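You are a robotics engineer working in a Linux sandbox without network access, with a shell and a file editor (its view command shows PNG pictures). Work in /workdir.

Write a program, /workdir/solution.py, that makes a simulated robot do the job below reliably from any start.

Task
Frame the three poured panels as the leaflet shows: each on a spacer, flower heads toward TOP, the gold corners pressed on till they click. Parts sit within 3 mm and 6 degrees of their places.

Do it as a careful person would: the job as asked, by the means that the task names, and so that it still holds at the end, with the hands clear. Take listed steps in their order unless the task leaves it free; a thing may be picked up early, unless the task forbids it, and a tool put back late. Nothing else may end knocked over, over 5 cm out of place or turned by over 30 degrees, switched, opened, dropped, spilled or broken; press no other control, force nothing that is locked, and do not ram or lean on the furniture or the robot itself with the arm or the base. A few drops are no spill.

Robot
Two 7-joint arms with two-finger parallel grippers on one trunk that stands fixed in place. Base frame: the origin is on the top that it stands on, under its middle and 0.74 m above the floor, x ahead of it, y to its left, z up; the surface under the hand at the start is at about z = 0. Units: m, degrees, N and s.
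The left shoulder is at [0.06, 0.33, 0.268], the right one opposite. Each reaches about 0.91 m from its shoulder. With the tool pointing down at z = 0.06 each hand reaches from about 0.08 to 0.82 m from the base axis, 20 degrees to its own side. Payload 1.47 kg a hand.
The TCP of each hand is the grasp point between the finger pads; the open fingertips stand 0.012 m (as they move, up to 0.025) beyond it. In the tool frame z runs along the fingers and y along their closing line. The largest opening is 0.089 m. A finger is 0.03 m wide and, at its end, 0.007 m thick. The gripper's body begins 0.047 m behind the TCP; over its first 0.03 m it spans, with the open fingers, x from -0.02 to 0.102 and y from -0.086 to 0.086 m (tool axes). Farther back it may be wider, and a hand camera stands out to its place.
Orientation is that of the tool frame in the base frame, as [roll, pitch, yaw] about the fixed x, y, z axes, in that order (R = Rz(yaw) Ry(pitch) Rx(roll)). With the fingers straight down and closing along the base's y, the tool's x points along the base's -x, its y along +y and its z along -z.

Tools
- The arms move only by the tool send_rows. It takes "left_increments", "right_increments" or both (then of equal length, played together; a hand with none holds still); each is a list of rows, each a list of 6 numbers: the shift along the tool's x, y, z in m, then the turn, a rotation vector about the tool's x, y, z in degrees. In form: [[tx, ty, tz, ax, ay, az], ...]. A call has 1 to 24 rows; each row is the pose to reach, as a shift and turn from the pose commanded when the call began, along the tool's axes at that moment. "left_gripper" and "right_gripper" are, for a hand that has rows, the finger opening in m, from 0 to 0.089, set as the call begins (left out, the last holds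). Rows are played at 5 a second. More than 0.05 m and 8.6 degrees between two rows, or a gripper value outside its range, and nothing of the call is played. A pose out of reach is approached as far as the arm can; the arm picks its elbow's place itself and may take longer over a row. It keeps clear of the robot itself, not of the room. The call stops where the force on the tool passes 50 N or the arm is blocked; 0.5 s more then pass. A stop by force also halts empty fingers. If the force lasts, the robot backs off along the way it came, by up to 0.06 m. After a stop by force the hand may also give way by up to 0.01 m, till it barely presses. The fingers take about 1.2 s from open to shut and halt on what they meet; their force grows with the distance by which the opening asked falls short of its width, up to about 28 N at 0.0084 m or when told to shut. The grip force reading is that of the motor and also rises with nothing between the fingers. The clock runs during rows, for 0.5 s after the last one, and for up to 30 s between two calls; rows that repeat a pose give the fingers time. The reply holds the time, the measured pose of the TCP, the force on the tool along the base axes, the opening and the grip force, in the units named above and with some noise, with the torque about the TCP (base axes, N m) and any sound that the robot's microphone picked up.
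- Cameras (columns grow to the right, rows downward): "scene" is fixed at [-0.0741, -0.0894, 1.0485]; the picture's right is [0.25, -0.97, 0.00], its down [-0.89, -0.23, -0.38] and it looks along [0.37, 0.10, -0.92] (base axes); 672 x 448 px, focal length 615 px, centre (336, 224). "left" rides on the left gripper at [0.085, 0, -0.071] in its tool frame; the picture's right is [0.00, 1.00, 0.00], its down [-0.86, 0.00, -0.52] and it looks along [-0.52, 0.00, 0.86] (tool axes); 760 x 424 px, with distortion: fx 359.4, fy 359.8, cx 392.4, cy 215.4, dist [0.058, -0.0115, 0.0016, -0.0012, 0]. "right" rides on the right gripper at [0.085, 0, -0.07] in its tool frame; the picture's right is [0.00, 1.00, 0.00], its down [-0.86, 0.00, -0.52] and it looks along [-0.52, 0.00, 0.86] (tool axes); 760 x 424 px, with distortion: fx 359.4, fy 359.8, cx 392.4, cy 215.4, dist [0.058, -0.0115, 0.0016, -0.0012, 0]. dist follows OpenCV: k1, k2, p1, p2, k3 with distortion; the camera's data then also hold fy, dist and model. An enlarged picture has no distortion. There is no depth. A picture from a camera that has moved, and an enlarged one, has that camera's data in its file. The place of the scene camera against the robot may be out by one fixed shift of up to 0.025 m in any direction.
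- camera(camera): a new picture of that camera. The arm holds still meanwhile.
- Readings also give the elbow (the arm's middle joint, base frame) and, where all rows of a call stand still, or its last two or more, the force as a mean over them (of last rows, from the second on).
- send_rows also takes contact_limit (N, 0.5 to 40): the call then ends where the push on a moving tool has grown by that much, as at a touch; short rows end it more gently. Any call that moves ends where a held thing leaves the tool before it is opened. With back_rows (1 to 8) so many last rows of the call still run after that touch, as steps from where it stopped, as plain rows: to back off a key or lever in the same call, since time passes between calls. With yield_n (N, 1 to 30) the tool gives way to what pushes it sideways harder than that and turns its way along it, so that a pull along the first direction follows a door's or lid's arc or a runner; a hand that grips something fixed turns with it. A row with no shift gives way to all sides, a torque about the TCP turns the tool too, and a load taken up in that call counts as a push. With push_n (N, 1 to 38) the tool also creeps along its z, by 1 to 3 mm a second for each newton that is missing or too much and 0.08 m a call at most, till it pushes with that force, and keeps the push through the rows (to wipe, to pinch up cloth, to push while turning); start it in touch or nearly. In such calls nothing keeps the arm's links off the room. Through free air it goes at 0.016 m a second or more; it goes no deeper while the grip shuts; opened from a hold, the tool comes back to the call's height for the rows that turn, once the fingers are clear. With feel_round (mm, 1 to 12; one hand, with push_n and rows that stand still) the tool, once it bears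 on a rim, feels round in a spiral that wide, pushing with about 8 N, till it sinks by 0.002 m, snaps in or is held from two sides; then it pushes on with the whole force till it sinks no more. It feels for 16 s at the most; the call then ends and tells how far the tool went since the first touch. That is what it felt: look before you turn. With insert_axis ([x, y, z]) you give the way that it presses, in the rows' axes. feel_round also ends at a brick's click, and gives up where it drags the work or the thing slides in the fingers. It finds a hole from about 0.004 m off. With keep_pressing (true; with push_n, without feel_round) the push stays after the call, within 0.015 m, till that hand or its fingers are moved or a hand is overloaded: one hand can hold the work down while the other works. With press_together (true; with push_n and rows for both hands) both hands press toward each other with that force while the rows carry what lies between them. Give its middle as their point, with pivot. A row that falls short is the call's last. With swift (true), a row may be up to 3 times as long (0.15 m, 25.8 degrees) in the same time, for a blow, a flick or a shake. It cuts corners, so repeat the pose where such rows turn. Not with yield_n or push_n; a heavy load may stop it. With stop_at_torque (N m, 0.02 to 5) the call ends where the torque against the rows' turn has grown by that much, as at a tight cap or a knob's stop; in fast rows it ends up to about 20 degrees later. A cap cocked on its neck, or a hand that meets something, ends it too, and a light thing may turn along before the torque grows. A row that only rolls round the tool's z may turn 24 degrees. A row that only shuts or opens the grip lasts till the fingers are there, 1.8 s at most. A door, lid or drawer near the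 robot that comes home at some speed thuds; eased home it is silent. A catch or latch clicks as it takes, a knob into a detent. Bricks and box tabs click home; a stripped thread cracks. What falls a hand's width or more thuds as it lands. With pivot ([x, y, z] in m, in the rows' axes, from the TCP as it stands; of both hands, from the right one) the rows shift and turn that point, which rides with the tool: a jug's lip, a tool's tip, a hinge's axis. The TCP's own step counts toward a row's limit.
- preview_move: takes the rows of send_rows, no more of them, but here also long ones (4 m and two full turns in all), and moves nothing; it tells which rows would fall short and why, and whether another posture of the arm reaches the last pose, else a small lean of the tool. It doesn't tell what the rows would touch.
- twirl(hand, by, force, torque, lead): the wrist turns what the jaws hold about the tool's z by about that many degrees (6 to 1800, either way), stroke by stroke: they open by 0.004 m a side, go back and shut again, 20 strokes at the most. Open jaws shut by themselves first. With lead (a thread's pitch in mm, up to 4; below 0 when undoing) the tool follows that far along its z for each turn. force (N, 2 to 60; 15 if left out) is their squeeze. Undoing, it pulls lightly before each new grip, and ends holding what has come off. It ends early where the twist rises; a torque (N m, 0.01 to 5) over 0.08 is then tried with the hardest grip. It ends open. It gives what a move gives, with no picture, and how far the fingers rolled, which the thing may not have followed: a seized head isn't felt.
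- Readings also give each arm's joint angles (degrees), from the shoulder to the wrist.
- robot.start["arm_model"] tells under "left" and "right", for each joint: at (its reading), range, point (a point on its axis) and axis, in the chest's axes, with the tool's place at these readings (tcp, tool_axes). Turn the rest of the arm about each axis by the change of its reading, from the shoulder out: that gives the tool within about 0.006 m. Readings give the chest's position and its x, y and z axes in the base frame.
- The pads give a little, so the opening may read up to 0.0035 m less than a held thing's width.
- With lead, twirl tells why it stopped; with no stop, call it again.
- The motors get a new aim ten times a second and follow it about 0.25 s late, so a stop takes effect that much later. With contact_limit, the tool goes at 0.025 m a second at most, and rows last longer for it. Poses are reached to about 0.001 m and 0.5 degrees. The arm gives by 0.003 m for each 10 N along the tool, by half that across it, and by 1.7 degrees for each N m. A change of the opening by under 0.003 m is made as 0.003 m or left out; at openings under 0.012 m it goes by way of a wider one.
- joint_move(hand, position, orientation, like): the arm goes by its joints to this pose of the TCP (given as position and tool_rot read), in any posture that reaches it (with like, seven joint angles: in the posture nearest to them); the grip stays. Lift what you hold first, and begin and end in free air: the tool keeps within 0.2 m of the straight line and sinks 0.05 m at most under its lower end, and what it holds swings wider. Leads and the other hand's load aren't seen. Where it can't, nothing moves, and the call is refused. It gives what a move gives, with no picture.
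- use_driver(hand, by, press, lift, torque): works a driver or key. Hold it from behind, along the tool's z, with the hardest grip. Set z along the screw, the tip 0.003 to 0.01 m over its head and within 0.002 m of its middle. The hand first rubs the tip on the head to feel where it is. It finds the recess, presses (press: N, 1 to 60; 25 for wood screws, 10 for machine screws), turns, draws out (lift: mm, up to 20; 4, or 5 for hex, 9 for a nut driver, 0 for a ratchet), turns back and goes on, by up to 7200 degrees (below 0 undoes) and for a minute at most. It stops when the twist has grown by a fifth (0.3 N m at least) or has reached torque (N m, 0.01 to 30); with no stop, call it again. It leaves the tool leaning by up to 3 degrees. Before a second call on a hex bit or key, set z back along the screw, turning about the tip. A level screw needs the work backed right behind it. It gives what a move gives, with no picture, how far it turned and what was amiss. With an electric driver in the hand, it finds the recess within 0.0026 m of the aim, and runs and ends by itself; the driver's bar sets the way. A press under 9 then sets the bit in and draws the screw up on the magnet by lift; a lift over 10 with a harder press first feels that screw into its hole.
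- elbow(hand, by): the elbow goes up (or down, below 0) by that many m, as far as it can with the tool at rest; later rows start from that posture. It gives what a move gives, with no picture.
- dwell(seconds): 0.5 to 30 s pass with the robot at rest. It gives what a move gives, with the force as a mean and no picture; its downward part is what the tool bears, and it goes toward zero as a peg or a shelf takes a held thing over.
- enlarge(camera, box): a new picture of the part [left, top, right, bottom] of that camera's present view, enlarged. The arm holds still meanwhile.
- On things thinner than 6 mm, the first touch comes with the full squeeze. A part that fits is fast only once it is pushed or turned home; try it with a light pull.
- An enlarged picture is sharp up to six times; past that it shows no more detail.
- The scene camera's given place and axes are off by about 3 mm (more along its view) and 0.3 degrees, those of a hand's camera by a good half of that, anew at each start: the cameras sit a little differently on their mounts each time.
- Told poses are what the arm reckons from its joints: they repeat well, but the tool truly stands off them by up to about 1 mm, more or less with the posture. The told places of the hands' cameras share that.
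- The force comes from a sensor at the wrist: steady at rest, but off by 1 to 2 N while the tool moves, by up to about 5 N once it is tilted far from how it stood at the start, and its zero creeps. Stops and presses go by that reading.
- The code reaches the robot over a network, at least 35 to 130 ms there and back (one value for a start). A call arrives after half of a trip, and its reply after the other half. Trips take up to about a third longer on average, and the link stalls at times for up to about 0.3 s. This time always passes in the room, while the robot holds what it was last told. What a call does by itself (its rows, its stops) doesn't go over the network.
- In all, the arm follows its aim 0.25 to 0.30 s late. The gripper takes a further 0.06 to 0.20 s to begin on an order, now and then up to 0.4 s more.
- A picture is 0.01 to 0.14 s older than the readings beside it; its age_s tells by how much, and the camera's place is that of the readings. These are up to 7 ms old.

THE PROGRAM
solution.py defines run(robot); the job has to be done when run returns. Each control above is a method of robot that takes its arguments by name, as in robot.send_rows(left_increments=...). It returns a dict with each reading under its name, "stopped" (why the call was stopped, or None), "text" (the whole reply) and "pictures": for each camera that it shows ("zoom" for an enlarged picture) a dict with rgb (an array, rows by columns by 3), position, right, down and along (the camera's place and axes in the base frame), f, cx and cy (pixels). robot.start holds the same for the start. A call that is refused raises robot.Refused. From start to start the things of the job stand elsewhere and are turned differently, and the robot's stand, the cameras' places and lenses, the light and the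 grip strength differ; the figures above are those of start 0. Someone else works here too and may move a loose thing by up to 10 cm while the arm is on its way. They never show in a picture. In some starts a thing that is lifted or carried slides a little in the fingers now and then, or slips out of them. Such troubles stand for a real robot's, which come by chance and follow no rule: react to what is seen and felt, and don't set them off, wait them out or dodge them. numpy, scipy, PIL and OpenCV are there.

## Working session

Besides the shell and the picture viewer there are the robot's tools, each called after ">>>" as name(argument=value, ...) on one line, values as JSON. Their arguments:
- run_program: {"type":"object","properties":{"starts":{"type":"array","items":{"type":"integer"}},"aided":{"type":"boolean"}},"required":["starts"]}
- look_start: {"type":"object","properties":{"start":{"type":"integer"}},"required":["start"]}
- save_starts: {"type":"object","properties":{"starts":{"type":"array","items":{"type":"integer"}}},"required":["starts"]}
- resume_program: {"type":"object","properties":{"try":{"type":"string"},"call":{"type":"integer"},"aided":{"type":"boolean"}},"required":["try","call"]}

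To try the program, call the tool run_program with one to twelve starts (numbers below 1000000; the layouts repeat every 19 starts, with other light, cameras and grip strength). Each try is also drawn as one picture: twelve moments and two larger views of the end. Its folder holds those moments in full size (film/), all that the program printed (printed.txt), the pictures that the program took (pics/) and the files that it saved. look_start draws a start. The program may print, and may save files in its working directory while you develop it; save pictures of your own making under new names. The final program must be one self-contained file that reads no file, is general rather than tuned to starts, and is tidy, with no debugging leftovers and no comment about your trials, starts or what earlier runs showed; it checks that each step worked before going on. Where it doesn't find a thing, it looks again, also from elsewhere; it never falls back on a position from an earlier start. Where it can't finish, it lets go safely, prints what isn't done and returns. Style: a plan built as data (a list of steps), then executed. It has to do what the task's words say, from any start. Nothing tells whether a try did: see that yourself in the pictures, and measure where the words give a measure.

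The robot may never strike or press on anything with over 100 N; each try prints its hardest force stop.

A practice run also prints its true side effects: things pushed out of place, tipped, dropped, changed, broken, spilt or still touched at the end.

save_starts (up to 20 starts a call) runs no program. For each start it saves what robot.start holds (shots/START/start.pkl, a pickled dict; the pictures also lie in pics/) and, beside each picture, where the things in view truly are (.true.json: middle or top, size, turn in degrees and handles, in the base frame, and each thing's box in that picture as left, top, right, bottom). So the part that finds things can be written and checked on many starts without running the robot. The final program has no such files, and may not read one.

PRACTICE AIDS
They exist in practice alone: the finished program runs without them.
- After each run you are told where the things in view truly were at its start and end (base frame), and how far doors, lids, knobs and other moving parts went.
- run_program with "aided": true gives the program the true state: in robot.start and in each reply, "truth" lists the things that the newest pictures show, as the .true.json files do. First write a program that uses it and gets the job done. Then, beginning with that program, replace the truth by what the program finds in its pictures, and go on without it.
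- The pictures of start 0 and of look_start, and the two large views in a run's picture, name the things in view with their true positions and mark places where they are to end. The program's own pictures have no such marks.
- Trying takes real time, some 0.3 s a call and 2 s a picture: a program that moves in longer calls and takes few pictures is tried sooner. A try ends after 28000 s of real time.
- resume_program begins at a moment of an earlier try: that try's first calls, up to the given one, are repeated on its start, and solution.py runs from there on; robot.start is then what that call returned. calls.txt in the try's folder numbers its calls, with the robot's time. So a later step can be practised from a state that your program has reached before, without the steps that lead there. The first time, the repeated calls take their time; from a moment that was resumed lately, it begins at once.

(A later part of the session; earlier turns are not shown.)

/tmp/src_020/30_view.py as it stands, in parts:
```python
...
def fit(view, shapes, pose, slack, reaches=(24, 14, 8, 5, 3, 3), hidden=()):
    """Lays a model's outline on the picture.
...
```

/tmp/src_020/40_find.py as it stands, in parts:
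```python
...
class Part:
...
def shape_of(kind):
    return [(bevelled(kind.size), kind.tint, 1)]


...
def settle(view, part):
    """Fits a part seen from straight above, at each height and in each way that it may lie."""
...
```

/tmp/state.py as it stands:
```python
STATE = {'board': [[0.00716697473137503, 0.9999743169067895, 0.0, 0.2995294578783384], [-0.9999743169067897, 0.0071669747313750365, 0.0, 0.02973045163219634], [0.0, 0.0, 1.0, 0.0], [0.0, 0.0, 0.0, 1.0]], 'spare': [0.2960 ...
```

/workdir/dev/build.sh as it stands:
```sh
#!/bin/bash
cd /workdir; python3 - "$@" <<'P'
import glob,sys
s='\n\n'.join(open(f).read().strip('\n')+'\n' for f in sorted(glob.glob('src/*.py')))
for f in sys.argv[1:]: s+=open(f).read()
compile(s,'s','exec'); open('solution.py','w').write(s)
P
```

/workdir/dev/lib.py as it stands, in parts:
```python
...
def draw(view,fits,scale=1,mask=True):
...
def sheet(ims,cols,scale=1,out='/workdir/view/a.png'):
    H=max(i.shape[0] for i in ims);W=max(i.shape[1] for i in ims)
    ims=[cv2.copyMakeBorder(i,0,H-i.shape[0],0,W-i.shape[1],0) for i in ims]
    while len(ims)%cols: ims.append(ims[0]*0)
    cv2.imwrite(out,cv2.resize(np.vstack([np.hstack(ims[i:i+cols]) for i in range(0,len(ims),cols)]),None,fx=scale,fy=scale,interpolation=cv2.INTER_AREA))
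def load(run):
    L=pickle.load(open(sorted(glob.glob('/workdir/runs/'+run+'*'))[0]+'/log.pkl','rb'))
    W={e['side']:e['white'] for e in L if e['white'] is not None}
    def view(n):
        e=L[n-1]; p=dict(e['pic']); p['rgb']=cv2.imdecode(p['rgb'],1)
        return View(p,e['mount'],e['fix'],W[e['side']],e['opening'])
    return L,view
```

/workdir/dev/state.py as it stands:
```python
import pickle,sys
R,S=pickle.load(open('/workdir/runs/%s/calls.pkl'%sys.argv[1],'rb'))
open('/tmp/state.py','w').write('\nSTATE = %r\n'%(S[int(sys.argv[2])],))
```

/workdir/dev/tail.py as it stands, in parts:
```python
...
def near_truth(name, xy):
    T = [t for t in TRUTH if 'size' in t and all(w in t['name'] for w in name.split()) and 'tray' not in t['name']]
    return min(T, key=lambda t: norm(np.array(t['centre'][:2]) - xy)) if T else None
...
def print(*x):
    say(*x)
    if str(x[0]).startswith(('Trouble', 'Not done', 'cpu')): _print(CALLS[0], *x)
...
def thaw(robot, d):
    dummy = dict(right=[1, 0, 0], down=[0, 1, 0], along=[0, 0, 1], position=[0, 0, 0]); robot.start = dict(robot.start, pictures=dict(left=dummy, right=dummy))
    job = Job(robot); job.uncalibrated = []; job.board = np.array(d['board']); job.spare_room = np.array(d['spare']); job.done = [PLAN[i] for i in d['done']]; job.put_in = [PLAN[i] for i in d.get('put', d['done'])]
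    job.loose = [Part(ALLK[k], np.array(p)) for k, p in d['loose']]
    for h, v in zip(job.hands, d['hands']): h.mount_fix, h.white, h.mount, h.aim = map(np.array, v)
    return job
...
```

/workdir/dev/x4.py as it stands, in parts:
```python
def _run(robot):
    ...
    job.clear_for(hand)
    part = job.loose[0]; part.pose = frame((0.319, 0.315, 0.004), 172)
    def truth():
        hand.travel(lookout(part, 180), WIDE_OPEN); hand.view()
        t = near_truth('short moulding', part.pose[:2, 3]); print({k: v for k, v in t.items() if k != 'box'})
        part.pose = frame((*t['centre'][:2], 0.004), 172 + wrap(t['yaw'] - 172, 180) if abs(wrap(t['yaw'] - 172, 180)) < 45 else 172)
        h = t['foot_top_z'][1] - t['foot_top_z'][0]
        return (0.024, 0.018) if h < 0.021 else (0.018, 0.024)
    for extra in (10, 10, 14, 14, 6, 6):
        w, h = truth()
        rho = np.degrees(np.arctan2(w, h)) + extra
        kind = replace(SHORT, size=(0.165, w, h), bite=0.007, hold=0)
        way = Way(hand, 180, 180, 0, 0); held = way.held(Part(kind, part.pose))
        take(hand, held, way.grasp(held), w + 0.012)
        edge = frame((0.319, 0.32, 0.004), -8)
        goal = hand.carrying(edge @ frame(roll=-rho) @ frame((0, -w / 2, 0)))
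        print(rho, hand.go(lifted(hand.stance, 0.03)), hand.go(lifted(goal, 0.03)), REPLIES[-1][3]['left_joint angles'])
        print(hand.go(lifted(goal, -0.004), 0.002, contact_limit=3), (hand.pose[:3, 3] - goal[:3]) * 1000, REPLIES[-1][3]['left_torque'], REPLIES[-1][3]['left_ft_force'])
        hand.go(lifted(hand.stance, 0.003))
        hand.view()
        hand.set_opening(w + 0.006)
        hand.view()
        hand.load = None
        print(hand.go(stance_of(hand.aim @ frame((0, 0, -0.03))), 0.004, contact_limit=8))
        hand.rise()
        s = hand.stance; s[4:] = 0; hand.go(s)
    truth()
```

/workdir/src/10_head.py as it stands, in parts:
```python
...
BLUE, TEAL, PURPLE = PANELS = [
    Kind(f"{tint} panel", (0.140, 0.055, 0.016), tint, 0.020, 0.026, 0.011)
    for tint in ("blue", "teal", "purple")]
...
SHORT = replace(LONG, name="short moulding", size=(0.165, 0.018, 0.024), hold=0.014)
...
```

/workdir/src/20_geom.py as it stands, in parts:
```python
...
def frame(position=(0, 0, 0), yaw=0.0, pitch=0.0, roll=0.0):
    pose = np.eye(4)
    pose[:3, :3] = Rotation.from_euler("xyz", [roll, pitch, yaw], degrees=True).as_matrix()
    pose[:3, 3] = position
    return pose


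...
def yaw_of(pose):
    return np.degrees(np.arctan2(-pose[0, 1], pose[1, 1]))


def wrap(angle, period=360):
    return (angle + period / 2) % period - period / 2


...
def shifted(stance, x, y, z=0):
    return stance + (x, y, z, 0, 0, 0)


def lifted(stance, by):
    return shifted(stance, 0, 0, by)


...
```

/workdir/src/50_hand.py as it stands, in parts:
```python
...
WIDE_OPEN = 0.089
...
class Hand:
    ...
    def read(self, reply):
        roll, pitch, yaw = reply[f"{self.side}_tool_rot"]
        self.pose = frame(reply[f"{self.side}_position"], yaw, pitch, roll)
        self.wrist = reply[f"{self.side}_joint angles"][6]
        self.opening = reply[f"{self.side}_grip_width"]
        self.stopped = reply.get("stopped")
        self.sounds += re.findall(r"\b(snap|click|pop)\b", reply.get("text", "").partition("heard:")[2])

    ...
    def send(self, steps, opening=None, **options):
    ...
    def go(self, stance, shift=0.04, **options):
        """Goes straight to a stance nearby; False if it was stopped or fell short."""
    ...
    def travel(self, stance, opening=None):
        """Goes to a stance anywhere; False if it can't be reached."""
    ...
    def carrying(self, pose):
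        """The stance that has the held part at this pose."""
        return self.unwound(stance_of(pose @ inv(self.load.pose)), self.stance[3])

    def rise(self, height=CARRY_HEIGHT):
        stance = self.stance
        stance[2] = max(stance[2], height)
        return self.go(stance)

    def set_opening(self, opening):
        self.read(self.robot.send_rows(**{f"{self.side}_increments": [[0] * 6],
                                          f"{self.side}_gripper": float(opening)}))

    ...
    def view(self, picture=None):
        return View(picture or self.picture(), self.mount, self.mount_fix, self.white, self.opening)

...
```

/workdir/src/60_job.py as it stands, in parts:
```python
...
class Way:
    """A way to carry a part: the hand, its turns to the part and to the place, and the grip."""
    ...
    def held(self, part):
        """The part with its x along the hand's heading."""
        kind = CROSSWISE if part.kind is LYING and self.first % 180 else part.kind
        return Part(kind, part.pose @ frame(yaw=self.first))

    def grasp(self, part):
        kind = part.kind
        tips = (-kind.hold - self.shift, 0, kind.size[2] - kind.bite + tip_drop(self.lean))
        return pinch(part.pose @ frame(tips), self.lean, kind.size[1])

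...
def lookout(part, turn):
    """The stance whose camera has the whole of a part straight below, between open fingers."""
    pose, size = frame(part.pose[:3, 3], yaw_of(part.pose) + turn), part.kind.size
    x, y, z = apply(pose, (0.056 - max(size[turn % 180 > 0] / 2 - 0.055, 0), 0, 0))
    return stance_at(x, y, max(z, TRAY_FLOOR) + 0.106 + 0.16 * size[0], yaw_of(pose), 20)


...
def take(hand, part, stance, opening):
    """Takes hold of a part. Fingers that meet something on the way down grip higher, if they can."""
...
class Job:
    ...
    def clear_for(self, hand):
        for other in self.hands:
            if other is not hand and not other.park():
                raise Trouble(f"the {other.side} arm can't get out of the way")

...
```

View /workdir/view/a.png

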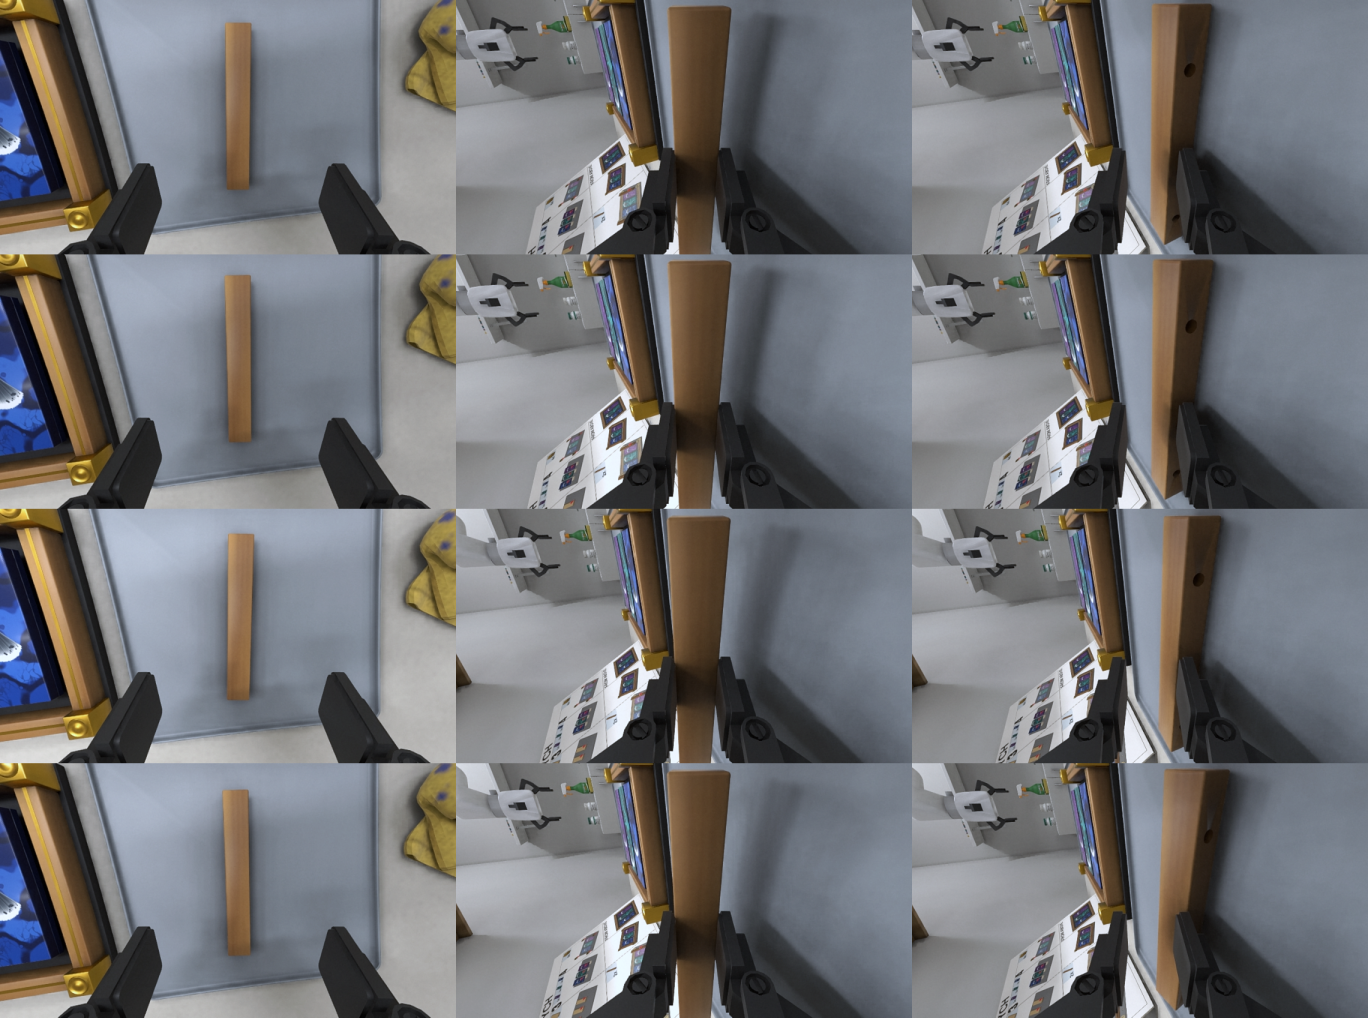

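```bash
cd /workdir; python3 - <<'E'
s=open('dev/x4.py').read()
s=s.replace("(10, 10, 14, 14, 6, 6)","(0, 0, -4, -4, 2, 2, -8, -8)")
a=s.index("        hand.go(lifted(hand.stance, 0.003))"); b=s.index("        hand.rise()")
s=s[:a]+'''        hand.set_opening(w + 0.004)
        hand.view()
        hand.load = None
        way = edge[:2, 1]
        print(hand.go(shifted(hand.stance, *(0.012 * way)), 0.002, contact_limit=8))
        hand.view()
        print(hand.go(shifted(hand.stance, *(0.02 * way), 0.01), 0.003, contact_limit=8))
'''+s[b:]
open('dev/x4.py','w').write(s)
E
dev/build.sh dev/tail.py /tmp/state.py dev/x4.py
```

```text
(no output)
```

>>> resume_program(try="020_start45", call=763, aided=true)

```text
start 45: the program ran to its end; ended at 1393 s after 149 calls; force stops 0; side effects: none; picture: runs/025_start45/film.png
truly, at the start (base frame, m): backing board middle [0.299, 0.032, 0.012], turned -90.0 degrees; spacer block middle [0.217, -0.216, 0.011], turned -88.0 degrees; blue canvas panel middle [0.375, -0.382, 0.012], turned -88.0 degrees; spacer block middle [0.219, -0.301, 0.011], turned -88.0 degrees; teal canvas panel middle [0.37, -0.212, 0.012], turned -88.0 degrees; spacer block middle [0.234, -0.377, 0.011], turned -54.0 degrees; purple canvas panel middle [0.372, -0.297, 0.012], turned -88.0 degrees; long moulding middle [0.312, 0.425, 0.016], turned -180.0 degrees; long moulding middle [0.312, 0.377, 0.016], turned -180.0 degrees; short moulding middle [0.312, 0.329, 0.016], turned -180.0 degrees; short moulding middle [0.312, 0.281, 0.016], turned -180.0 degrees; corner block middle [0.471, 0.217, 0.012], turned 166.0 degrees; corner block middle [0.272, 0.244, 0.016], turned 163.0 degrees; corner block middle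 [0.342, 0.228, 0.021], turned -90.0 degrees; corner block middle [0.2, 0.246, 0.016], turned 58.0 degrees; triptych leaflet middle [0.599, 0.026, 0.133], turned -90.0 degrees
truly, at the end (base frame, m): backing board middle [0.3, 0.03, 0.012], turned -90.0 degrees; blue canvas panel middle [0.299, 0.099, 0.028], turned -90.0 degrees; teal canvas panel middle [0.3, 0.03, 0.028], turned -90.0 degrees; purple canvas panel middle [0.302, -0.042, 0.028], turned -90.0 degrees; long moulding middle [0.205, 0.028, 0.024], turned 90.0 degrees; long moulding middle [0.395, 0.03, 0.024], turned -90.0 degrees; short moulding middle [0.317, 0.309, 0.013], turned 172.0 degrees; short moulding middle [0.299, 0.153, 0.024], turned -180.0 degrees; corner block middle [0.396, -0.093, 0.029], turned -89.0 degrees; corner block middle [0.394, 0.154, 0.029], turned 0.0 degrees; corner block middle [0.204, 0.152, 0.029], turned -180.0 degrees; moulding tray middle [0.312, 0.325, 0.006], turned -90.0 degrees; yellow t-shirt middle [0.265, 0.605, 0.022], its own corners (two of the hem, then the upper outer ends) [[0.315, 0.629, 0.003], [0.261, 0.599, 0.002], [0.232, 0.667, 0.001], [0.309, 0.49, 0.001]], the middle of its top edge [0.219, 0.57, 0.002], 22% lying open; triptych leaflet middle [0.599, 0.026, 0.133], turned -90.0 degrees; panel tray middle [0.304, -0.298, 0.006], turned -88.0 degrees
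149 cpu 1 calls 149 pics 25
```

```bash
cd /workdir; cut -c1-330 runs/025_start45/log.txt; rm -f view/a.png; python3 - <<'E'
exec(open('dev/lib.py').read())
L,view=load('025_start45')
sheet([draw(view(n),[],mask=False) for n in range(1,min(len(L)+1,16))],3,0.55)
E
```

```text
{'name': 'short moulding', 'centre': [0.319, 0.315, 0.013], 'size': [0.165, 0.018, 0.024], 'yaw': 172.0, 'tilt': 90, 'foot_top_z': [0.004, 0.022]}
    STOP 12 send_rows stopped in row 8 (left hand): the held thing left the tool; the commanded pose is now the measured one
53.13010235415599 True False [-8.6, 9.3, -24.2, 146.5, 42.4, 73.1, 107.1]
False [ 0.17 -0.08  5.88] [0.18, 0.0, -0.02] [0.0, -0.3, 1.4]
True
True
{'name': 'short moulding', 'centre': [0.318, 0.333, 0.016], 'size': [0.165, 0.018, 0.024], 'yaw': 172.0, 'tilt': 0, 'foot_top_z': [0.004, 0.028]}
36.86989764584402 True True [-2.7, -7.0, -22.0, 156.0, 33.8, 56.9, 122.6]
False [ 0.48 -0.2   0.24] [0.15, -0.05, 0.02] [0.1, 0.1, 1.4]
True
True
{'name': 'short moulding', 'centre': [0.32, 0.329, 0.013], 'size': [0.165, 0.018, 0.024], 'yaw': 172.0, 'tilt': 90, 'foot_top_z': [0.004, 0.022]}
49.13010235415599 True True [-6.8, 5.1, -23.9, 149.3, 41.0, 68.7, 110.1]
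False [0.61 0.35 0.34] [0.12, -0.08, -0.02] [-0.1, -0.4, 1.2]
True
True
{'name': 'short moulding', 'centre': [0.32, 0.329, 0.016], 'size': [0.165, 0.018, 0.024], 'yaw': 172.0, 'tilt': 180, 'foot_top_z': [0.004, 0.028]}
32.86989764584402 True True [-4.0, -10.6, -18.1, 158.6, 31.9, 53.2, 126.8]
False [0.32 0.4  0.29] [0.13, -0.02, -0.02] [0.2, -0.1, 1.2]
True
True
{'name': 'short moulding', 'centre': [0.32, 0.33, 0.013], 'size': [0.165, 0.018, 0.024], 'yaw': 172.0, 'tilt': 90, 'foot_top_z': [0.004, 0.022]}
55.13010235415599 True True [-9.3, 11.7, -24.5, 145.1, 43.2, 75.4, 105.5]
False [0.21 0.   0.89] [0.18, 0.03, -0.04] [0.2, -0.2, 1.6]
True
True
{'name': 'short moulding', 'centre': [0.317, 0.308, 0.013], 'size': [0.165, 0.018, 0.024], 'yaw': 172.0, 'tilt': 90, 'foot_top_z': [0.004, 0.022]}
55.13010235415599 True True [-11.9, 11.5, -22.0, 145.2, 42.8, 75.2, 105.4]
False [-0.23 -0.21  0.6 ] [0.19, 0.05, -0.06] [0.3, -0.6, 1.1]
True
True
{'name': 'short moulding', 'centre': [0.319, 0.329, 0.016], 'size': [0.165, 0.018, 0.024], 'yaw': 172.0, 'tilt': 0, 'foot_top_z': [0.004, 0.028]}
28.86989764584402 True True [-2.9, -14.1, -16.3, 160.8, 29.0, 49.9, 131.2]
False [ 0.92 -0.05  0.15] [0.23, 0.12, -0.07] [0.2, 0.1, 1.7]
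True
True
{'name': 'short moulding', 'centre': [0.321, 0.329, 0.013], 'size': [0.165, 0.018, 0.024], 'yaw': 172.0, 'tilt': 90, 'foot_top_z': [0.004, 0.022]}
45.13010235415599 True True [-5.6, 0.7, -22.9, 152.1, 39.6, 64.0, 114.0]
False [-0.23  0.24  0.31] [0.19, 0.03, -0.02] [0.5, -0.8, 1.4]
True
True
{'name': 'short moulding', 'centre': [0.317, 0.309, 0.013], 'size': [0.165, 0.018, 0.024], 'yaw': 172.0, 'tilt': 90, 'foot_top_z': [0.004, 0.022]}
cpu 1 calls 149 pics 25
```

View /workdir/view/a.png

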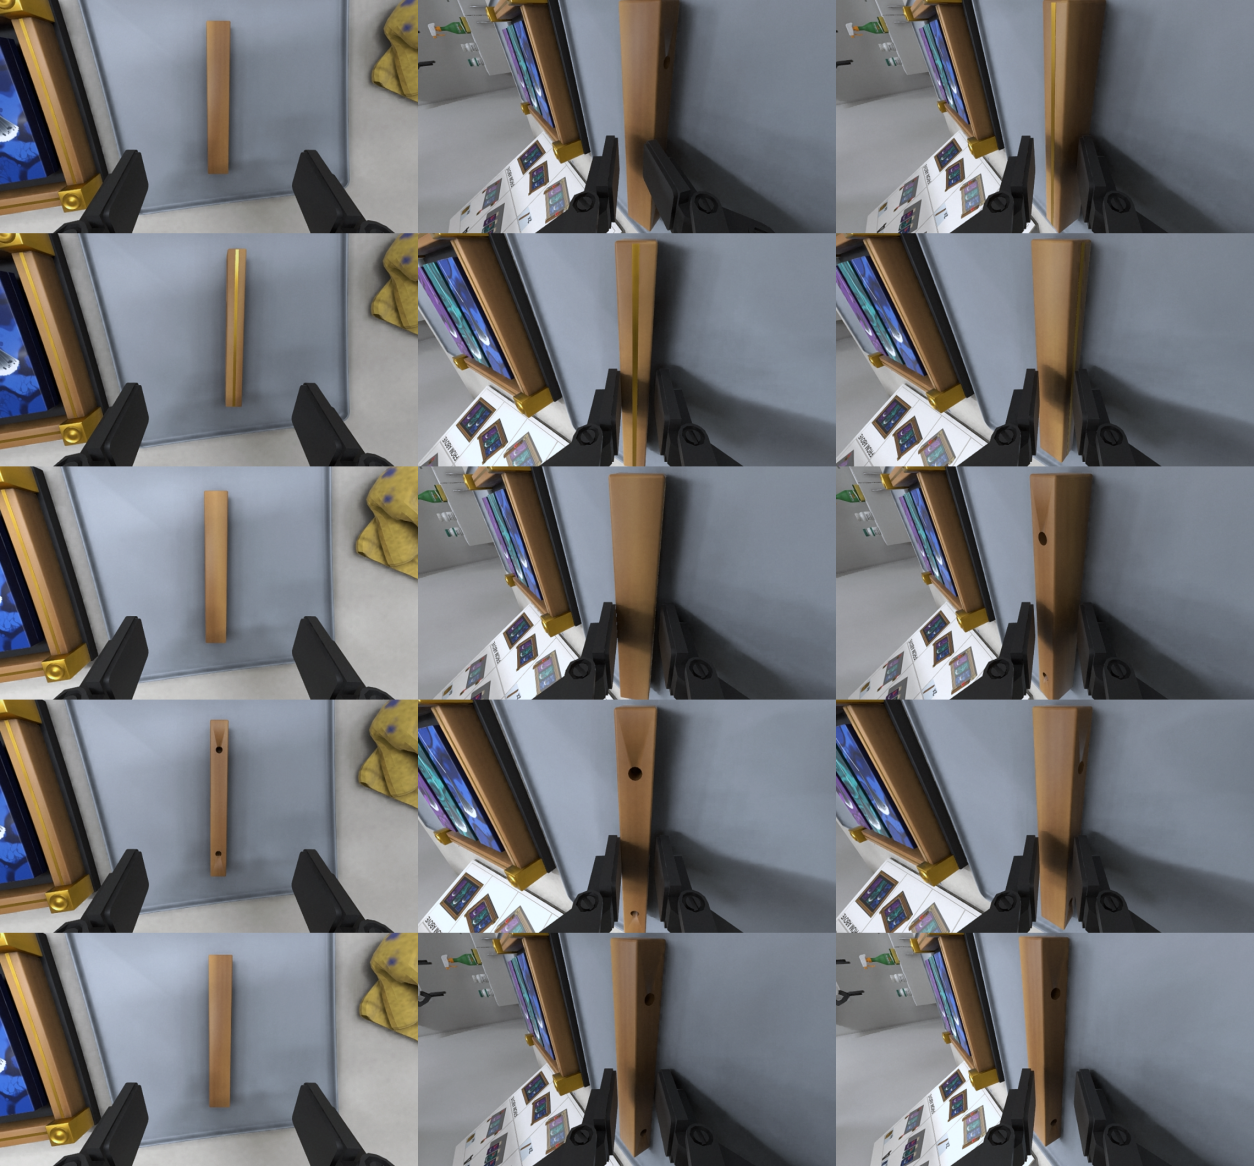

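```bash
cd /workdir; cat > dev/x4.py <<'E'
def _run(robot):
    job = thaw(robot, STATE)
    for hand in job.hands: hand.aim = hand.pose
    hand = job.hands[1]
    job.clear_for(hand)
    part = job.loose[0]; part.pose = frame((0.319, 0.315, 0.004), 172)
    def truth():
        hand.travel(lookout(part, 180), WIDE_OPEN); hand.view()
        t = near_truth('short moulding', part.pose[:2, 3]); print(t['centre'], t['yaw'], t['tilt'])
        part.pose = frame((*t['centre'][:2], 0.004), 172 + wrap(t['yaw'] - 172, 180) if abs(wrap(t['yaw'] - 172, 180)) < 45 else 172)
        h = t['foot_top_z'][1] - t['foot_top_z'][0]
        return (0.024, 0.018) if h < 0.021 else (0.018, 0.024)
    trials = [(0.0095, -3), (0.0095, -3), (0.011, -3), (0.011, -3), (0.0095, -7), (0.011, -7), (0.0095, 1), (0.011, 1)]
    while trials:
        w, h = truth()
        bite, extra = trials.pop(0) if w > h else (0.0095, -3)
        rho = np.degrees(np.arctan2(w, h)) + extra
        kind = replace(SHORT, size=(0.165, w, h), bite=bite, hold=0)
        way = Way(hand, 180, 180, 0, 0); held = way.held(Part(kind, part.pose))
        take(hand, held, way.grasp(held), w + 0.012)
        edge = frame((0.319, 0.31, 0.004), -8)
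        arc = [hand.carrying(edge @ frame(roll=-a) @ frame((0, -w / 2, 0))) for a in np.linspace(0, rho, 12)]
        hand.go(lifted(hand.stance, 0.005)); hand.go(lifted(arc[0], 0.005))
        ok = hand.send([lifted(s, 0.005) for s in arc + arc[-1:]])
        goal = arc[-1]
        print(w, bite, round(rho), ok, hand.go(lifted(goal, -0.004), 0.002, contact_limit=3), (hand.pose[:3, 3] - goal[:3]) * 1000, REPLIES[-1][3]['left_torque'], hand.opening)
        hand.load = None
        way = edge[:2, 1]; s = hand.stance
        print(hand.send([shifted(s, *(k * 0.001 * way)) for k in range(1, 13)] + [shifted(s, *((0.012 + k * 0.003) * way), k * 0.0015) for k in range(1, 9)], opening=w + 0.003))
        hand.rise()
        s = hand.stance; s[4:] = 0; hand.go(s)
    truth()
E
dev/build.sh dev/tail.py /tmp/state.py dev/x4.py
```

```text
(no output)
```

>>> resume_program(try="020_start45", call=763, aided=true)

```text
start 45: the program ran to its end; ended at 1513 s after 200 calls; force stops 0; side effects: none; picture: runs/026_start45/film.png
truly, at the start (base frame, m): backing board middle [0.299, 0.032, 0.012], turned -90.0 degrees; spacer block middle [0.217, -0.216, 0.011], turned -88.0 degrees; blue canvas panel middle [0.375, -0.382, 0.012], turned -88.0 degrees; spacer block middle [0.219, -0.301, 0.011], turned -88.0 degrees; teal canvas panel middle [0.37, -0.212, 0.012], turned -88.0 degrees; spacer block middle [0.234, -0.377, 0.011], turned -54.0 degrees; purple canvas panel middle [0.372, -0.297, 0.012], turned -88.0 degrees; long moulding middle [0.312, 0.425, 0.016], turned -180.0 degrees; long moulding middle [0.312, 0.377, 0.016], turned -180.0 degrees; short moulding middle [0.312, 0.329, 0.016], turned -180.0 degrees; short moulding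 middle [0.312, 0.281, 0.016], turned -180.0 degrees; corner block middle [0.471, 0.217, 0.012], turned 166.0 degrees; corner block middle [0.272, 0.244, 0.016], turned 163.0 degrees; corner block middle [0.342, 0.228, 0.021], turned -90.0 degrees; corner block middle [0.2, 0.246, 0.016], turned 58.0 degrees; triptych leaflet middle [0.599, 0.026, 0.133], turned -90.0 degrees
truly, at the end (base frame, m): backing board middle [0.3, 0.03, 0.012], turned -90.0 degrees; blue canvas panel middle [0.299, 0.099, 0.028], turned -90.0 degrees; teal canvas panel middle [0.3, 0.03, 0.028], turned -90.0 degrees; purple canvas panel middle [0.302, -0.042, 0.028], turned -90.0 degrees; long moulding middle [0.205, 0.028, 0.024], turned 90.0 degrees; long moulding middle [0.395, 0.03, 0.024], turned -90.0 degrees; short moulding middle [0.317, 0.298, 0.013], turned 172.0 degrees; short moulding middle [0.299, 0.153, 0.024], turned -180.0 degrees; corner block middle [0.396, -0.093, 0.029], turned -89.0 degrees; corner block middle [0.394, 0.154, 0.029], turned 0.0 degrees; corner block middle [0.204, 0.152, 0.029], turned -180.0 degrees; moulding tray middle [0.312, 0.325, 0.006], turned -90.0 degrees; yellow t-shirt middle [0.265, 0.605, 0.022], its own corners (two of the hem, then the upper outer ends) [[0.315, 0.629, 0.003], [0.261, 0.599, 0.002], [0.232, 0.667, 0.001], [0.309, 0.49, 0.001]], the middle of its top edge [0.219, 0.57, 0.002], 22% lying open; triptych leaflet middle [0.599, 0.026, 0.133], turned -90.0 degrees; panel tray middle [0.304, -0.298, 0.006], turned -88.0 degrees
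200 cpu 1 calls 200 pics 14
```

```bash
cd /workdir; cut -c1-200 runs/026_start45/log.txt
```

```text
[0.319, 0.315, 0.013] 172.0 90
0.024 0.0095 50 True False [0.42 0.31 0.49] [0.21, -0.06, -0.01] 0.024
True
[0.32, 0.319, 0.016] 172.0 0
0.018 0.0095 34 True False [ 0.39  0.33 -0.01] [0.13, 0.01, 0.01] 0.018
True
[0.32, 0.32, 0.013] 172.0 90
0.024 0.0095 50 True False [ 0.42 -0.14  0.51] [0.2, 0.01, -0.05] 0.024
True
[0.317, 0.297, 0.013] 172.0 90
0.024 0.011 50 True False [ 0.18 -0.1   1.34] [0.18, 0.01, -0.01] 0.024
True
[0.321, 0.319, 0.016] 172.0 180
0.018 0.0095 34 True False [0.24 0.51 0.14] [0.14, -0.06, 0.0] 0.018
True
[0.32, 0.321, 0.013] 172.0 90
0.024 0.011 50 True False [ 0.04 -0.16  1.55] [0.15, -0.07, 0.02] 0.024
True
[0.32, 0.318, 0.016] 172.0 0
0.018 0.0095 34 True False [0.11 0.14 0.22] [0.2, 0.07, -0.04] 0.018
True
[0.321, 0.32, 0.013] 172.0 90
0.024 0.0095 46 True False [ 0.8  -0.07  0.51] [0.2, 0.07, -0.04] 0.024
True
[0.32, 0.319, 0.016] 172.0 180
0.018 0.0095 34 True False [0.57 0.84 0.1 ] [0.16, -0.06, -0.01] 0.018
True
[0.321, 0.322, 0.013] 172.0 90
0.024 0.011 46 True False [0.58 0.56 0.31] [0.2, -0.06, 0.01] 0.024
True
[0.32, 0.32, 0.016] 172.0 0
0.018 0.0095 34 True False [0.04 0.52 0.32] [0.18, 0.06, -0.02] 0.018
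True
[0.321, 0.32, 0.013] 172.0 90
0.024 0.0095 54 True False [0.53 0.21 1.79] [0.19, -0.02, 0.01] 0.024
True
[0.317, 0.3, 0.013] 172.0 90
0.024 0.011 54 True False [-0.19  0.51  2.86] [0.2, -0.05, 0.02] 0.024
True
[0.317, 0.298, 0.013] 172.0 90
cpu 1 calls 200 pics 14
```

```bash
cd /workdir; cat runs/0{19,20}_*/log.txt | grep ' sight ' | python3 -c "
import sys,re,collections
D=collections.defaultdict(list)
for l in sys.stdin:
    m=re.search(r'sight +([a-zA-Z ]+?) \[.*?\] (-?\d\.\d\d)',l)
    D[m.group(1)].append(float(m.group(2)))
for k,v in D.items(): v.sort(); print(k,len(v),v[:8],v[len(v)//2])
"; grep -n -B8 -A6 "can't get to the spacer" runs/020_start40/log.txt | cut -c1-200; echo; grep -n -B8 -A6 "can't get to the corner" runs/020_start46/log.txt | cut -c1-200; echo; grep -n -E "survey|Trouble" runs/020_start54/log.txt | cut -c1-330
```

```text
spacer 68 [0.99, 0.99, 0.99, 0.99, 0.99, 0.99, 0.99, 0.99] 0.99
blue panel 20 [0.75, 0.76, 0.79, 0.8, 0.8, 0.82, 0.83, 0.83] 0.86
teal panel 99 [0.37, 0.38, 0.39, 0.4, 0.41, 0.41, 0.41, 0.42] 0.64
purple panel 21 [0.71, 0.71, 0.72, 0.73, 0.74, 0.77, 0.79, 0.79] 0.8
corner L 135 [0.62, 0.66, 0.68, 0.71, 0.71, 0.73, 0.74, 0.75] 0.92
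corner 76 [0.67, 0.67, 0.68, 0.71, 0.73, 0.73, 0.76, 0.77] 0.91
long moulding 43 [0.86, 0.87, 0.88, 0.88, 0.88, 0.9, 0.91, 0.92] 0.97
short moulding 43 [0.59, 0.61, 0.61, 0.64, 0.65, 0.65, 0.65, 0.65] 0.98
13- 98/16   check  spacer [-0.5 -0.   0.3] 134 1.00
14-103/16 L press  [ 0.1 -0.1  0.1] lean 0 F [-0.  0.  1.] 
15----- call 104 step 1 spacer
16-104/16 L way    spacer 180 180 0 0 1.1
17-109/17 L sight  spacer [ 206. -240.    4.] 0.99 err [-0.5  0.8] yaw -0 tilt 0 z [0.004, 0.018]
18-109/17 L way    spacer 180 180 0 0 1.1
19-    REFUSED 113 joint_move left [ 0.21 -0.24  0.11] [180.   0.  -1.] it found no way there; nothing moved
20-    preview left_ left hand would fall short: row 1 (row 1: the arm would meet the other arm; short by 0.007 m and 0.0 degrees; no clear posture reaches the last pose f
21:Trouble: the left hand can't get to the spacer.
22-154/25   whole  ([-0.3, 0.2, 0.2], 334, 0.97) ([-0.3, 0.2, 0.2], 334, 0.97)
23-154/25   board  [-0.1  0.  -0.1] 332 0.96
24-154/25 L survey [0.3  0.07] -99 spa(206,-239,0) lon(312,476,0) spa(208,-303,165) lon(312,428,0) blu(360,-329,0) sho(312,378,0) pur(362,-243,0) corL(278,294,32) corL(460,244,89) corL(466,300,77) sho
25----- call 154 step 1 spacer
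26-155/25 L way    spacer 180 180 0.015 0 1.5
27-160/26 L sight  spacer [ 206. -240.    4.] 0.99 err [-0.6  1.3] yaw -0 tilt 0 z [0.004, 0.018]

124-    preview right right hand would fall short: row 1 (row 1: the arm would meet the other arm; short by 0.008 m and 0.0 degrees; no clear posture reaches the last pose 
125-    preview right right hand would fall short: row 1 (row 1: the arm would meet the other arm; short by 0.008 m and 1.0 degrees; no clear posture reaches the last pose 
126-    preview right right hand would fall short: row 1 (row 1: the arm would meet the other arm; short by 0.008 m and 1.0 degrees; no clear posture reaches the last pose 
127-502/52 R way    corner 180 180 0 15 2.6
128-509/53 R sight  corner L [203. 231.   4.] 0.97 err [-0.2  0.5] yaw -6 tilt 90 z [0.004, 0.028]
129-509/53 R way    corner 180 180 0 15 2.5
130-    REFUSED 511 joint_move right [0.2  0.23 0.11] [180. -15.  38.] it found no way there; nothing moved
131-    preview right right hand would fall short: row 1 (row 1: the arm would meet the other arm; short by 0.049 m and 5.0 degrees; no clear posture reaches the last pose 
132:Trouble: the right hand can't get to the corner.
133-553/61   whole  ([-1.9, 0.3, -0.2], 521, 0.76) ([-1.9, 0.3, -0.2], 521, 0.76)
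134-553/61   board  [ 0.4 -0.6 -0. ] 285 0.98
135-553/61 L survey [0.23 0.02] -85 lon(312,426,0) sho(312,282,0) corL(488,280,115) corL(202,234,38) sho(312,330,0) lon(312,378,0)
136----- call 553 step 8 corner
137-555/61 L way    corner 0 0 0 0 3.9
138-560/62 L sight  corner L [486. 279.   4.] 0.88 err [ 0.1 -0.7] yaw 1 tilt 90 z [0.0, 0.024]

3: 67/13 L survey [ 0.26 -0.07] -171 lon(310,280,0) spa(222,-485,0) sho(310,232,0) blu(380,-481,3) spa(218,-315,0) spa(220,-399,0) lon(310,328,0) corL(478,170,154) pur(378,-395,3) corL(420,204,160) sho(310,184,0) tea(374,-311,3) corL(380,138,89)
130:Trouble: no corner is in sight.
133:561/58 L survey [ 0.26 -0.07] -171 lon(310,278,0) sho(312,230,0) lon(310,326,0) sho(312,182,0) corL(286,126,173)
```

```bash
cd /workdir; grep -n -m1 -B6 -A14 "Trouble" runs/020_start48/log.txt | cut -c1-220; python3 - <<'E'
import pickle
for run,a,b in (('020_start40',108,115),('020_start46',505,513)):
    R,S=pickle.load(open('runs/%s/calls.pkl'%run,'rb'))
    for c,n,k,r,p in R:
        if a<=c<=b:
            side='left' if 'left' in str(k)[:30] else 'right'
            print(run,c,n,{x:(y if 'incr' not in x else len(y)) for x,y in k.items() if x!='like'}, r.get(side+'_position'), r.get(side+'_joint angles'), r.get('stopped'), r['text'][:200] if n=='preview_move' else '')
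E
```

```text
46-204/24 R down   [0.3 0.2 0.2] lean 0 F [ 0. -0.  2.] 
47-209/25   board  [-0.2  0.1 -0. ] 324 0.96
48-209/25   check  blue p [ 0.3 -0.6  0.3] 157 0.90
49-214/25 R press  [0.1 0.  0.1] lean 0 F [0. 0. 1.] 
50----- call 215 step 4 teal panel
51-215/25 R way    teal panel 0 0 0 0 0.4
52:Trouble: the teal panel isn't where it was.
53-265/34   whole  ([0.5, 0.2, 0.1], 529, 0.93) ([0.5, 0.2, 0.1], 529, 0.93)
54-265/34   board  [-0.4 -0.3 -0.1] 319 0.98
55-265/34 L survey [ 0.3  -0.08] -83 lon(312,278,0) sho(312,230,0) pur(348,-401,177) corL(478,172,45) corL(428,236,6) corL(208,108,6) corL(486,100,77) lon(312,326,0) sho(312,182,0) tea(352,-317,177)
56----- call 265 step 4 teal panel
57-265/34 R way    teal panel 0 0 0 0 0.4
58-Trouble: the teal panel isn't where it was.
59-313/43   whole  ([0.4, 1.2, 0.1], 524, 0.92) ([0.4, 1.2, 0.1], 524, 0.92)
60-313/43   board  [-0.4 -0.3 -0.1] 312 0.96
61-313/43 L survey [ 0.31 -0.08] -83 lon(312,278,0) sho(312,230,0) pur(348,-401,177) corL(208,108,0) corL(478,170,45) sho(312,182,0) corL(486,100,77) corL(428,236,6) lon(312,326,0) tea(352,-317,177)
62----- call 313 step 4 teal panel
63-313/43 R way    teal panel 0 0 0 0 0.4
64-Trouble: the teal panel isn't where it was.
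65-361/52   whole  ([0.3, -0.2, 0.3], 534, 0.95) ([0.3, -0.2, 0.3], 534, 0.95)
66-361/52   board  [-0.4 -0.3 -0.2] 283 0.88
020_start40 108 joint_move {'hand': 'left', 'position': [0.20800000000000013, -0.18599999999999944, 0.12792], 'orientation': [-180.0, -19.99999999999999, -90.00000000000004]} [0.2084, -0.186, 0.128] [97.6, 11.5, -24.2, 128.3, 25.2, 23.9, -37.0] None 
020_start40 109 camera {'camera': 'left'} None None None 
020_start40 110 send_rows {'left_increments': 1, 'left_gripper': 0.048} [0.2084, -0.1862, 0.1283] [97.5, 11.4, -24.1, 128.4, 25.2, 23.8, -37.0] None 
020_start40 111 joint_move {'hand': 'left', 'position': [0.3, -0.18599999999999944, 0.12792], 'orientation': [-180.0, 0.0, -90.00000000000004]} [0.2999, -0.1862, 0.1282] [64.8, 24.7, 0.3, 101.1, -0.2, 54.2, -24.9] None 
020_start40 112 joint_move {'hand': 'left', 'position': [0.3, -0.24043319721913653, 0.11], 'orientation': [180.0, 0.0, -1.1697494652486289]} [0.3002, -0.2409, 0.1103] [68.8, 35.7, -2.1, 86.8, 1.4, 57.8, 65.5] None 
020_start40 114 preview_move {'left_increments': 1} None None None left hand would fall short: row 1 (row 1: the arm would meet the other arm; short by 0.007 m and 0.0 degrees; no clear posture reaches the last pose from here; it does with the tool turned by [-15.0, 
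020_start40 115 send_rows {'right_increments': 2} [0.2602, -0.6203, 0.2199] [-44.8, -22.7, -9.7, 140.3, -4.2, 62.0, -141.8] None 
020_start46 505 joint_move {'hand': 'right', 'position': [0.3, -0.21045771445204403, 0.16772], 'orientation': [180.0, 0.0, 64.28571428571428]} [0.2998, -0.2104, 0.1675] [26.5, -38.0, 0.1, 160.1, -0.1, 57.9, -37.5] None 
020_start46 506 joint_move {'hand': 'right', 'position': [0.3, -0.005686571678066077, 0.14157999999999998], 'orientation': [180.0, 0.0, 51.42857142857143]} [0.2997, -0.0053, 0.1418] [50.6, -5.5, 3.0, 138.4, 0.0, 47.3, 2.2] None 
020_start46 507 joint_move {'hand': 'right', 'position': [0.3, 0.19908457109591193, 0.11544], 'orientation': [180.0, 0.0, 38.571428571428555]} [0.2995, 0.1995, 0.1157] [63.6, 28.0, 2.5, 98.2, -1.7, 54.1, 28.1] None 
020_start46 508 joint_move {'hand': 'right', 'position': [0.15821743698179047, 0.1990845710959119, 0.11544], 'orientation': [180.0, -20.000000000000004, 38.571428571428555]} [0.1579, 0.1988, 0.1156] [87.8, 13.9, -5.4, 124.2, -25.7, 30.0, 65.2] None 
020_start46 509 camera {'camera': 'right'} None None None 
020_start46 510 send_rows {'right_increments': 1, 'right_gripper': 0.038} [0.1585, 0.199, 0.1159] [87.7, 13.9, -5.4, 124.2, -25.6, 30.0, 65.1] None 
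020_start46 512 preview_move {'right_increments': 1} None None None right hand would fall short: row 1 (row 1: the arm would meet the other arm; short by 0.049 m and 5.0 degrees; no clear posture reaches the last pose from here; it does with the tool turned by [11.0, 
020_start46 513 send_rows {'right_increments': 2} [0.1585, 0.199, 0.1159] [87.7, 13.9, -5.4, 124.2, -25.6, 30.0, 65.1] None 
```

```bash
cd /workdir; grep -H ' sight  teal' runs/0{19,20}_*/log.txt | awk '{k=$1; sub(/\/log.*/,"",k); if (c[k]++<3) print}' | cut -c1-150; rm -f view/a.png; python3 - <<'E'
exec(open('dev/lib.py').read())
L,view=load('020_start48')
v=view(26)
T=[t for t in L[25]['truth'] if 'teal' in t['name']][0]; print(T['centre'],T['yaw'])
ims=[]
for dx,dy,da in [(0,0,0),(0.004,0.004,2),(-0.008,0.003,-3),(0.018,0,0)]:
    p,s=settle(v,Part(TEAL,frame((T['centre'][0]+dx,T['centre'][1]+dy,0.004),177+da))); print(p.pose[:3,3]*1000,yaw_of(p.pose),s)
p,s=settle(v,Part(TEAL,frame((0.352,-0.317,0.004),177)))
f=fit(v,shape_of(TEAL),p.pose,(0.005,0.005,0,0,0,3),(3,))
sheet([draw(v,[f]),cv2.cvtColor((v.tints['teal']*255).astype(np.uint8),8)],2)
E
```

```text
runs/019_start0/log.txt:193/30 R sight  teal panel [ 386. -213.    4.] 0.68 err [-1.1  1.2] yaw 0 tilt 0 z [0.004, 0.02]
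runs/019_start0/log.txt:207/31 R sight  teal panel [ 366. -213.    4.] 0.42 err [-19.8   1.2] yaw 0 tilt 0 z [0.004, 0.02]
runs/019_start0/log.txt:225/32 R sight  teal panel [ 365. -213.    4.] 0.41 err [-20.9   1.1] yaw 0 tilt 0 z [0.004, 0.02]
runs/019_start23/log.txt:212/31 R sight  teal panel [ 388. -211.    4.] 0.64 err [ 0.9 -0.4] yaw -0 tilt 0 z [0.004, 0.02]
runs/019_start23/log.txt:226/32 R sight  teal panel [ 388. -211.    4.] 0.59 err [ 0.9 -0.1] yaw -0 tilt 0 z [0.004, 0.02]
runs/019_start23/log.txt:240/33 R sight  teal panel [ 366. -210.    4.] 0.42 err [-19.4  -0.6] yaw -0 tilt 0 z [0.004, 0.02]
runs/019_start28/log.txt:231/31 R sight  teal panel [ 385. -160.    4.] 0.70 err [0.2 0.1] yaw 0 tilt 0 z [0.004, 0.02]
runs/019_start28/log.txt:245/32 R sight  teal panel [ 385. -160.    4.] 0.64 err [ 0.2 -0.4] yaw -0 tilt 0 z [0.004, 0.02]
runs/019_start28/log.txt:247/33 R sight  teal panel [ 385. -160.    4.] 0.67 err [0.4 0.1] yaw 0 tilt 0 z [0.004, 0.02]
runs/019_start29/log.txt:192/30 R sight  teal panel [ 350. -317.    4.] 0.61 err [-0.1  0. ] yaw -0 tilt 0 z [0.004, 0.02]
runs/019_start29/log.txt:209/31 R sight  teal panel [ 350. -317.    4.] 0.64 err [-0.1  0.2] yaw -0 tilt 0 z [0.004, 0.02]
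runs/019_start29/log.txt:226/32 R sight  teal panel [ 351. -317.    4.] 0.65 err [-0.5 -0.2] yaw -0 tilt 0 z [0.004, 0.02]
runs/019_start3/log.txt:191/30 R sight  teal panel [ 397. -216.    4.] 0.61 err [-0.   0.6] yaw -0 tilt 0 z [0.004, 0.02]
runs/019_start3/log.txt:205/31 R sight  teal panel [ 397. -215.    4.] 0.62 err [0.4 0.2] yaw -1 tilt 0 z [0.004, 0.02]
runs/019_start3/log.txt:219/32 R sight  teal panel [ 397. -215.    4.] 0.68 err [0.3 0.3] yaw -0 tilt 0 z [0.004, 0.02]
runs/019_start31/log.txt:198/30 R sight  teal panel [ 377. -322.    4.] 0.71 err [0.2 0.3] yaw -0 tilt 0 z [0.004, 0.02]
runs/019_start36/log.txt:197/30 R sight  teal panel [ 361. -522.    4.] 0.63 err [-0.7  0.5] yaw -0 tilt 0 z [0.004, 0.02]
runs/019_start36/log.txt:211/31 R sight  teal panel [ 340. -519.    4.] 0.38 err [-20.9   0.3] yaw -0 tilt 0 z [0.004, 0.02]
runs/019_start36/log.txt:228/32 R sight  teal panel [ 361. -522.    4.] 0.73 err [-1.1  0.4] yaw 0 tilt 0 z [0.004, 0.02]
runs/019_start37/log.txt:190/30 R sight  teal panel [ 356. -522.    4.] 0.67 err [ 0.2 -0.7] yaw -0 tilt 0 z [0.004, 0.02]
runs/019_start37/log.txt:204/31 R sight  teal panel [ 356. -522.    4.] 0.66 err [ 0.  -0.8] yaw -0 tilt 0 z [0.004, 0.02]
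runs/019_start37/log.txt:218/32 R sight  teal panel [ 356. -522.    4.] 0.66 err [-0.2 -0.8] yaw -0 tilt 0 z [0.004, 0.02]
runs/020_start39/log.txt:217/26 R sight  teal panel [ 386. -211.    4.] 0.62 err [-0.4  0.4] yaw 1 tilt 0 z [0.004, 0.02]
runs/020_start39/log.txt:269/35 R sight  teal panel [ 324. -230.    4.] 0.63 err [-0.2 -0.3] yaw -0 tilt 0 z [0.004, 0.02]
runs/020_start40/log.txt:282/36 R sight  teal panel [ 362. -158.    4.] 0.72 err [0.3 0.1] yaw -0 tilt 0 z [0.004, 0.02]
runs/020_start43/log.txt:217/26 R sight  teal panel [ 376. -256.    4.] 0.70 err [-0.4  0.7] yaw -0 tilt 0 z [0.004, 0.02]
runs/020_start44/log.txt:286/36 R sight  teal panel [ 393. -208.    4.] 0.67 err [ 0.2 -0.7] yaw 0 tilt 0 z [0.004, 0.02]
runs/020_start45/log.txt:219/26 R sight  teal panel [ 370. -213.    4.] 0.70 err [-0.   0.6] yaw -0 tilt 0 z [0.004, 0.02]
runs/020_start46/log.txt:265/35 R sight  teal panel [ 391. -223.    4.] 0.63 err [-0.3  0.6] yaw 1 tilt 0 z [0.004, 0.02]
runs/020_start49/log.txt:215/26 R sight  teal panel [ 397. -217.    4.] 0.66 err [0.4 0.1] yaw -0 tilt 0 z [0.004, 0.02]
runs/020_start50/log.txt:214/26 R sight  teal panel [ 376. -322.    4.] 0.71 err [-0.5 -0.1] yaw -0 tilt 0 z [0.004, 0.02]
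runs/020_start54/log.txt:220/27 R sight  teal panel [ 373. -312.    4.] 0.67 err [ 0.2 -0.7] yaw -0 tilt 0 z [0.004, 0.02]
runs/020_start55/log.txt:195/26 R sight  teal panel [ 363. -523.    4.] 0.63 err [-0.8 -0.6] yaw -0 tilt 0 z [0.004, 0.02]
runs/020_start56/log.txt:201/26 R sight  teal panel [ 356. -522.    4.] 0.71 err [0.  0.3] yaw -0 tilt 0 z [0.004, 0.02]
[0.35, -0.317, 0.012] -92.0
[ 350.51 -317.11    4.  ] -2.6418454761843218 0.6320677966101694
[ 350.52 -317.16    4.  ] -2.5569464995327205 0.6377175141242938
[ 350.28 -317.19    4.  ] -2.60363715344386 0.5734689265536723
[ 370.18 -318.06    4.  ] -2.6365451943606484 0.40934831460674154
```

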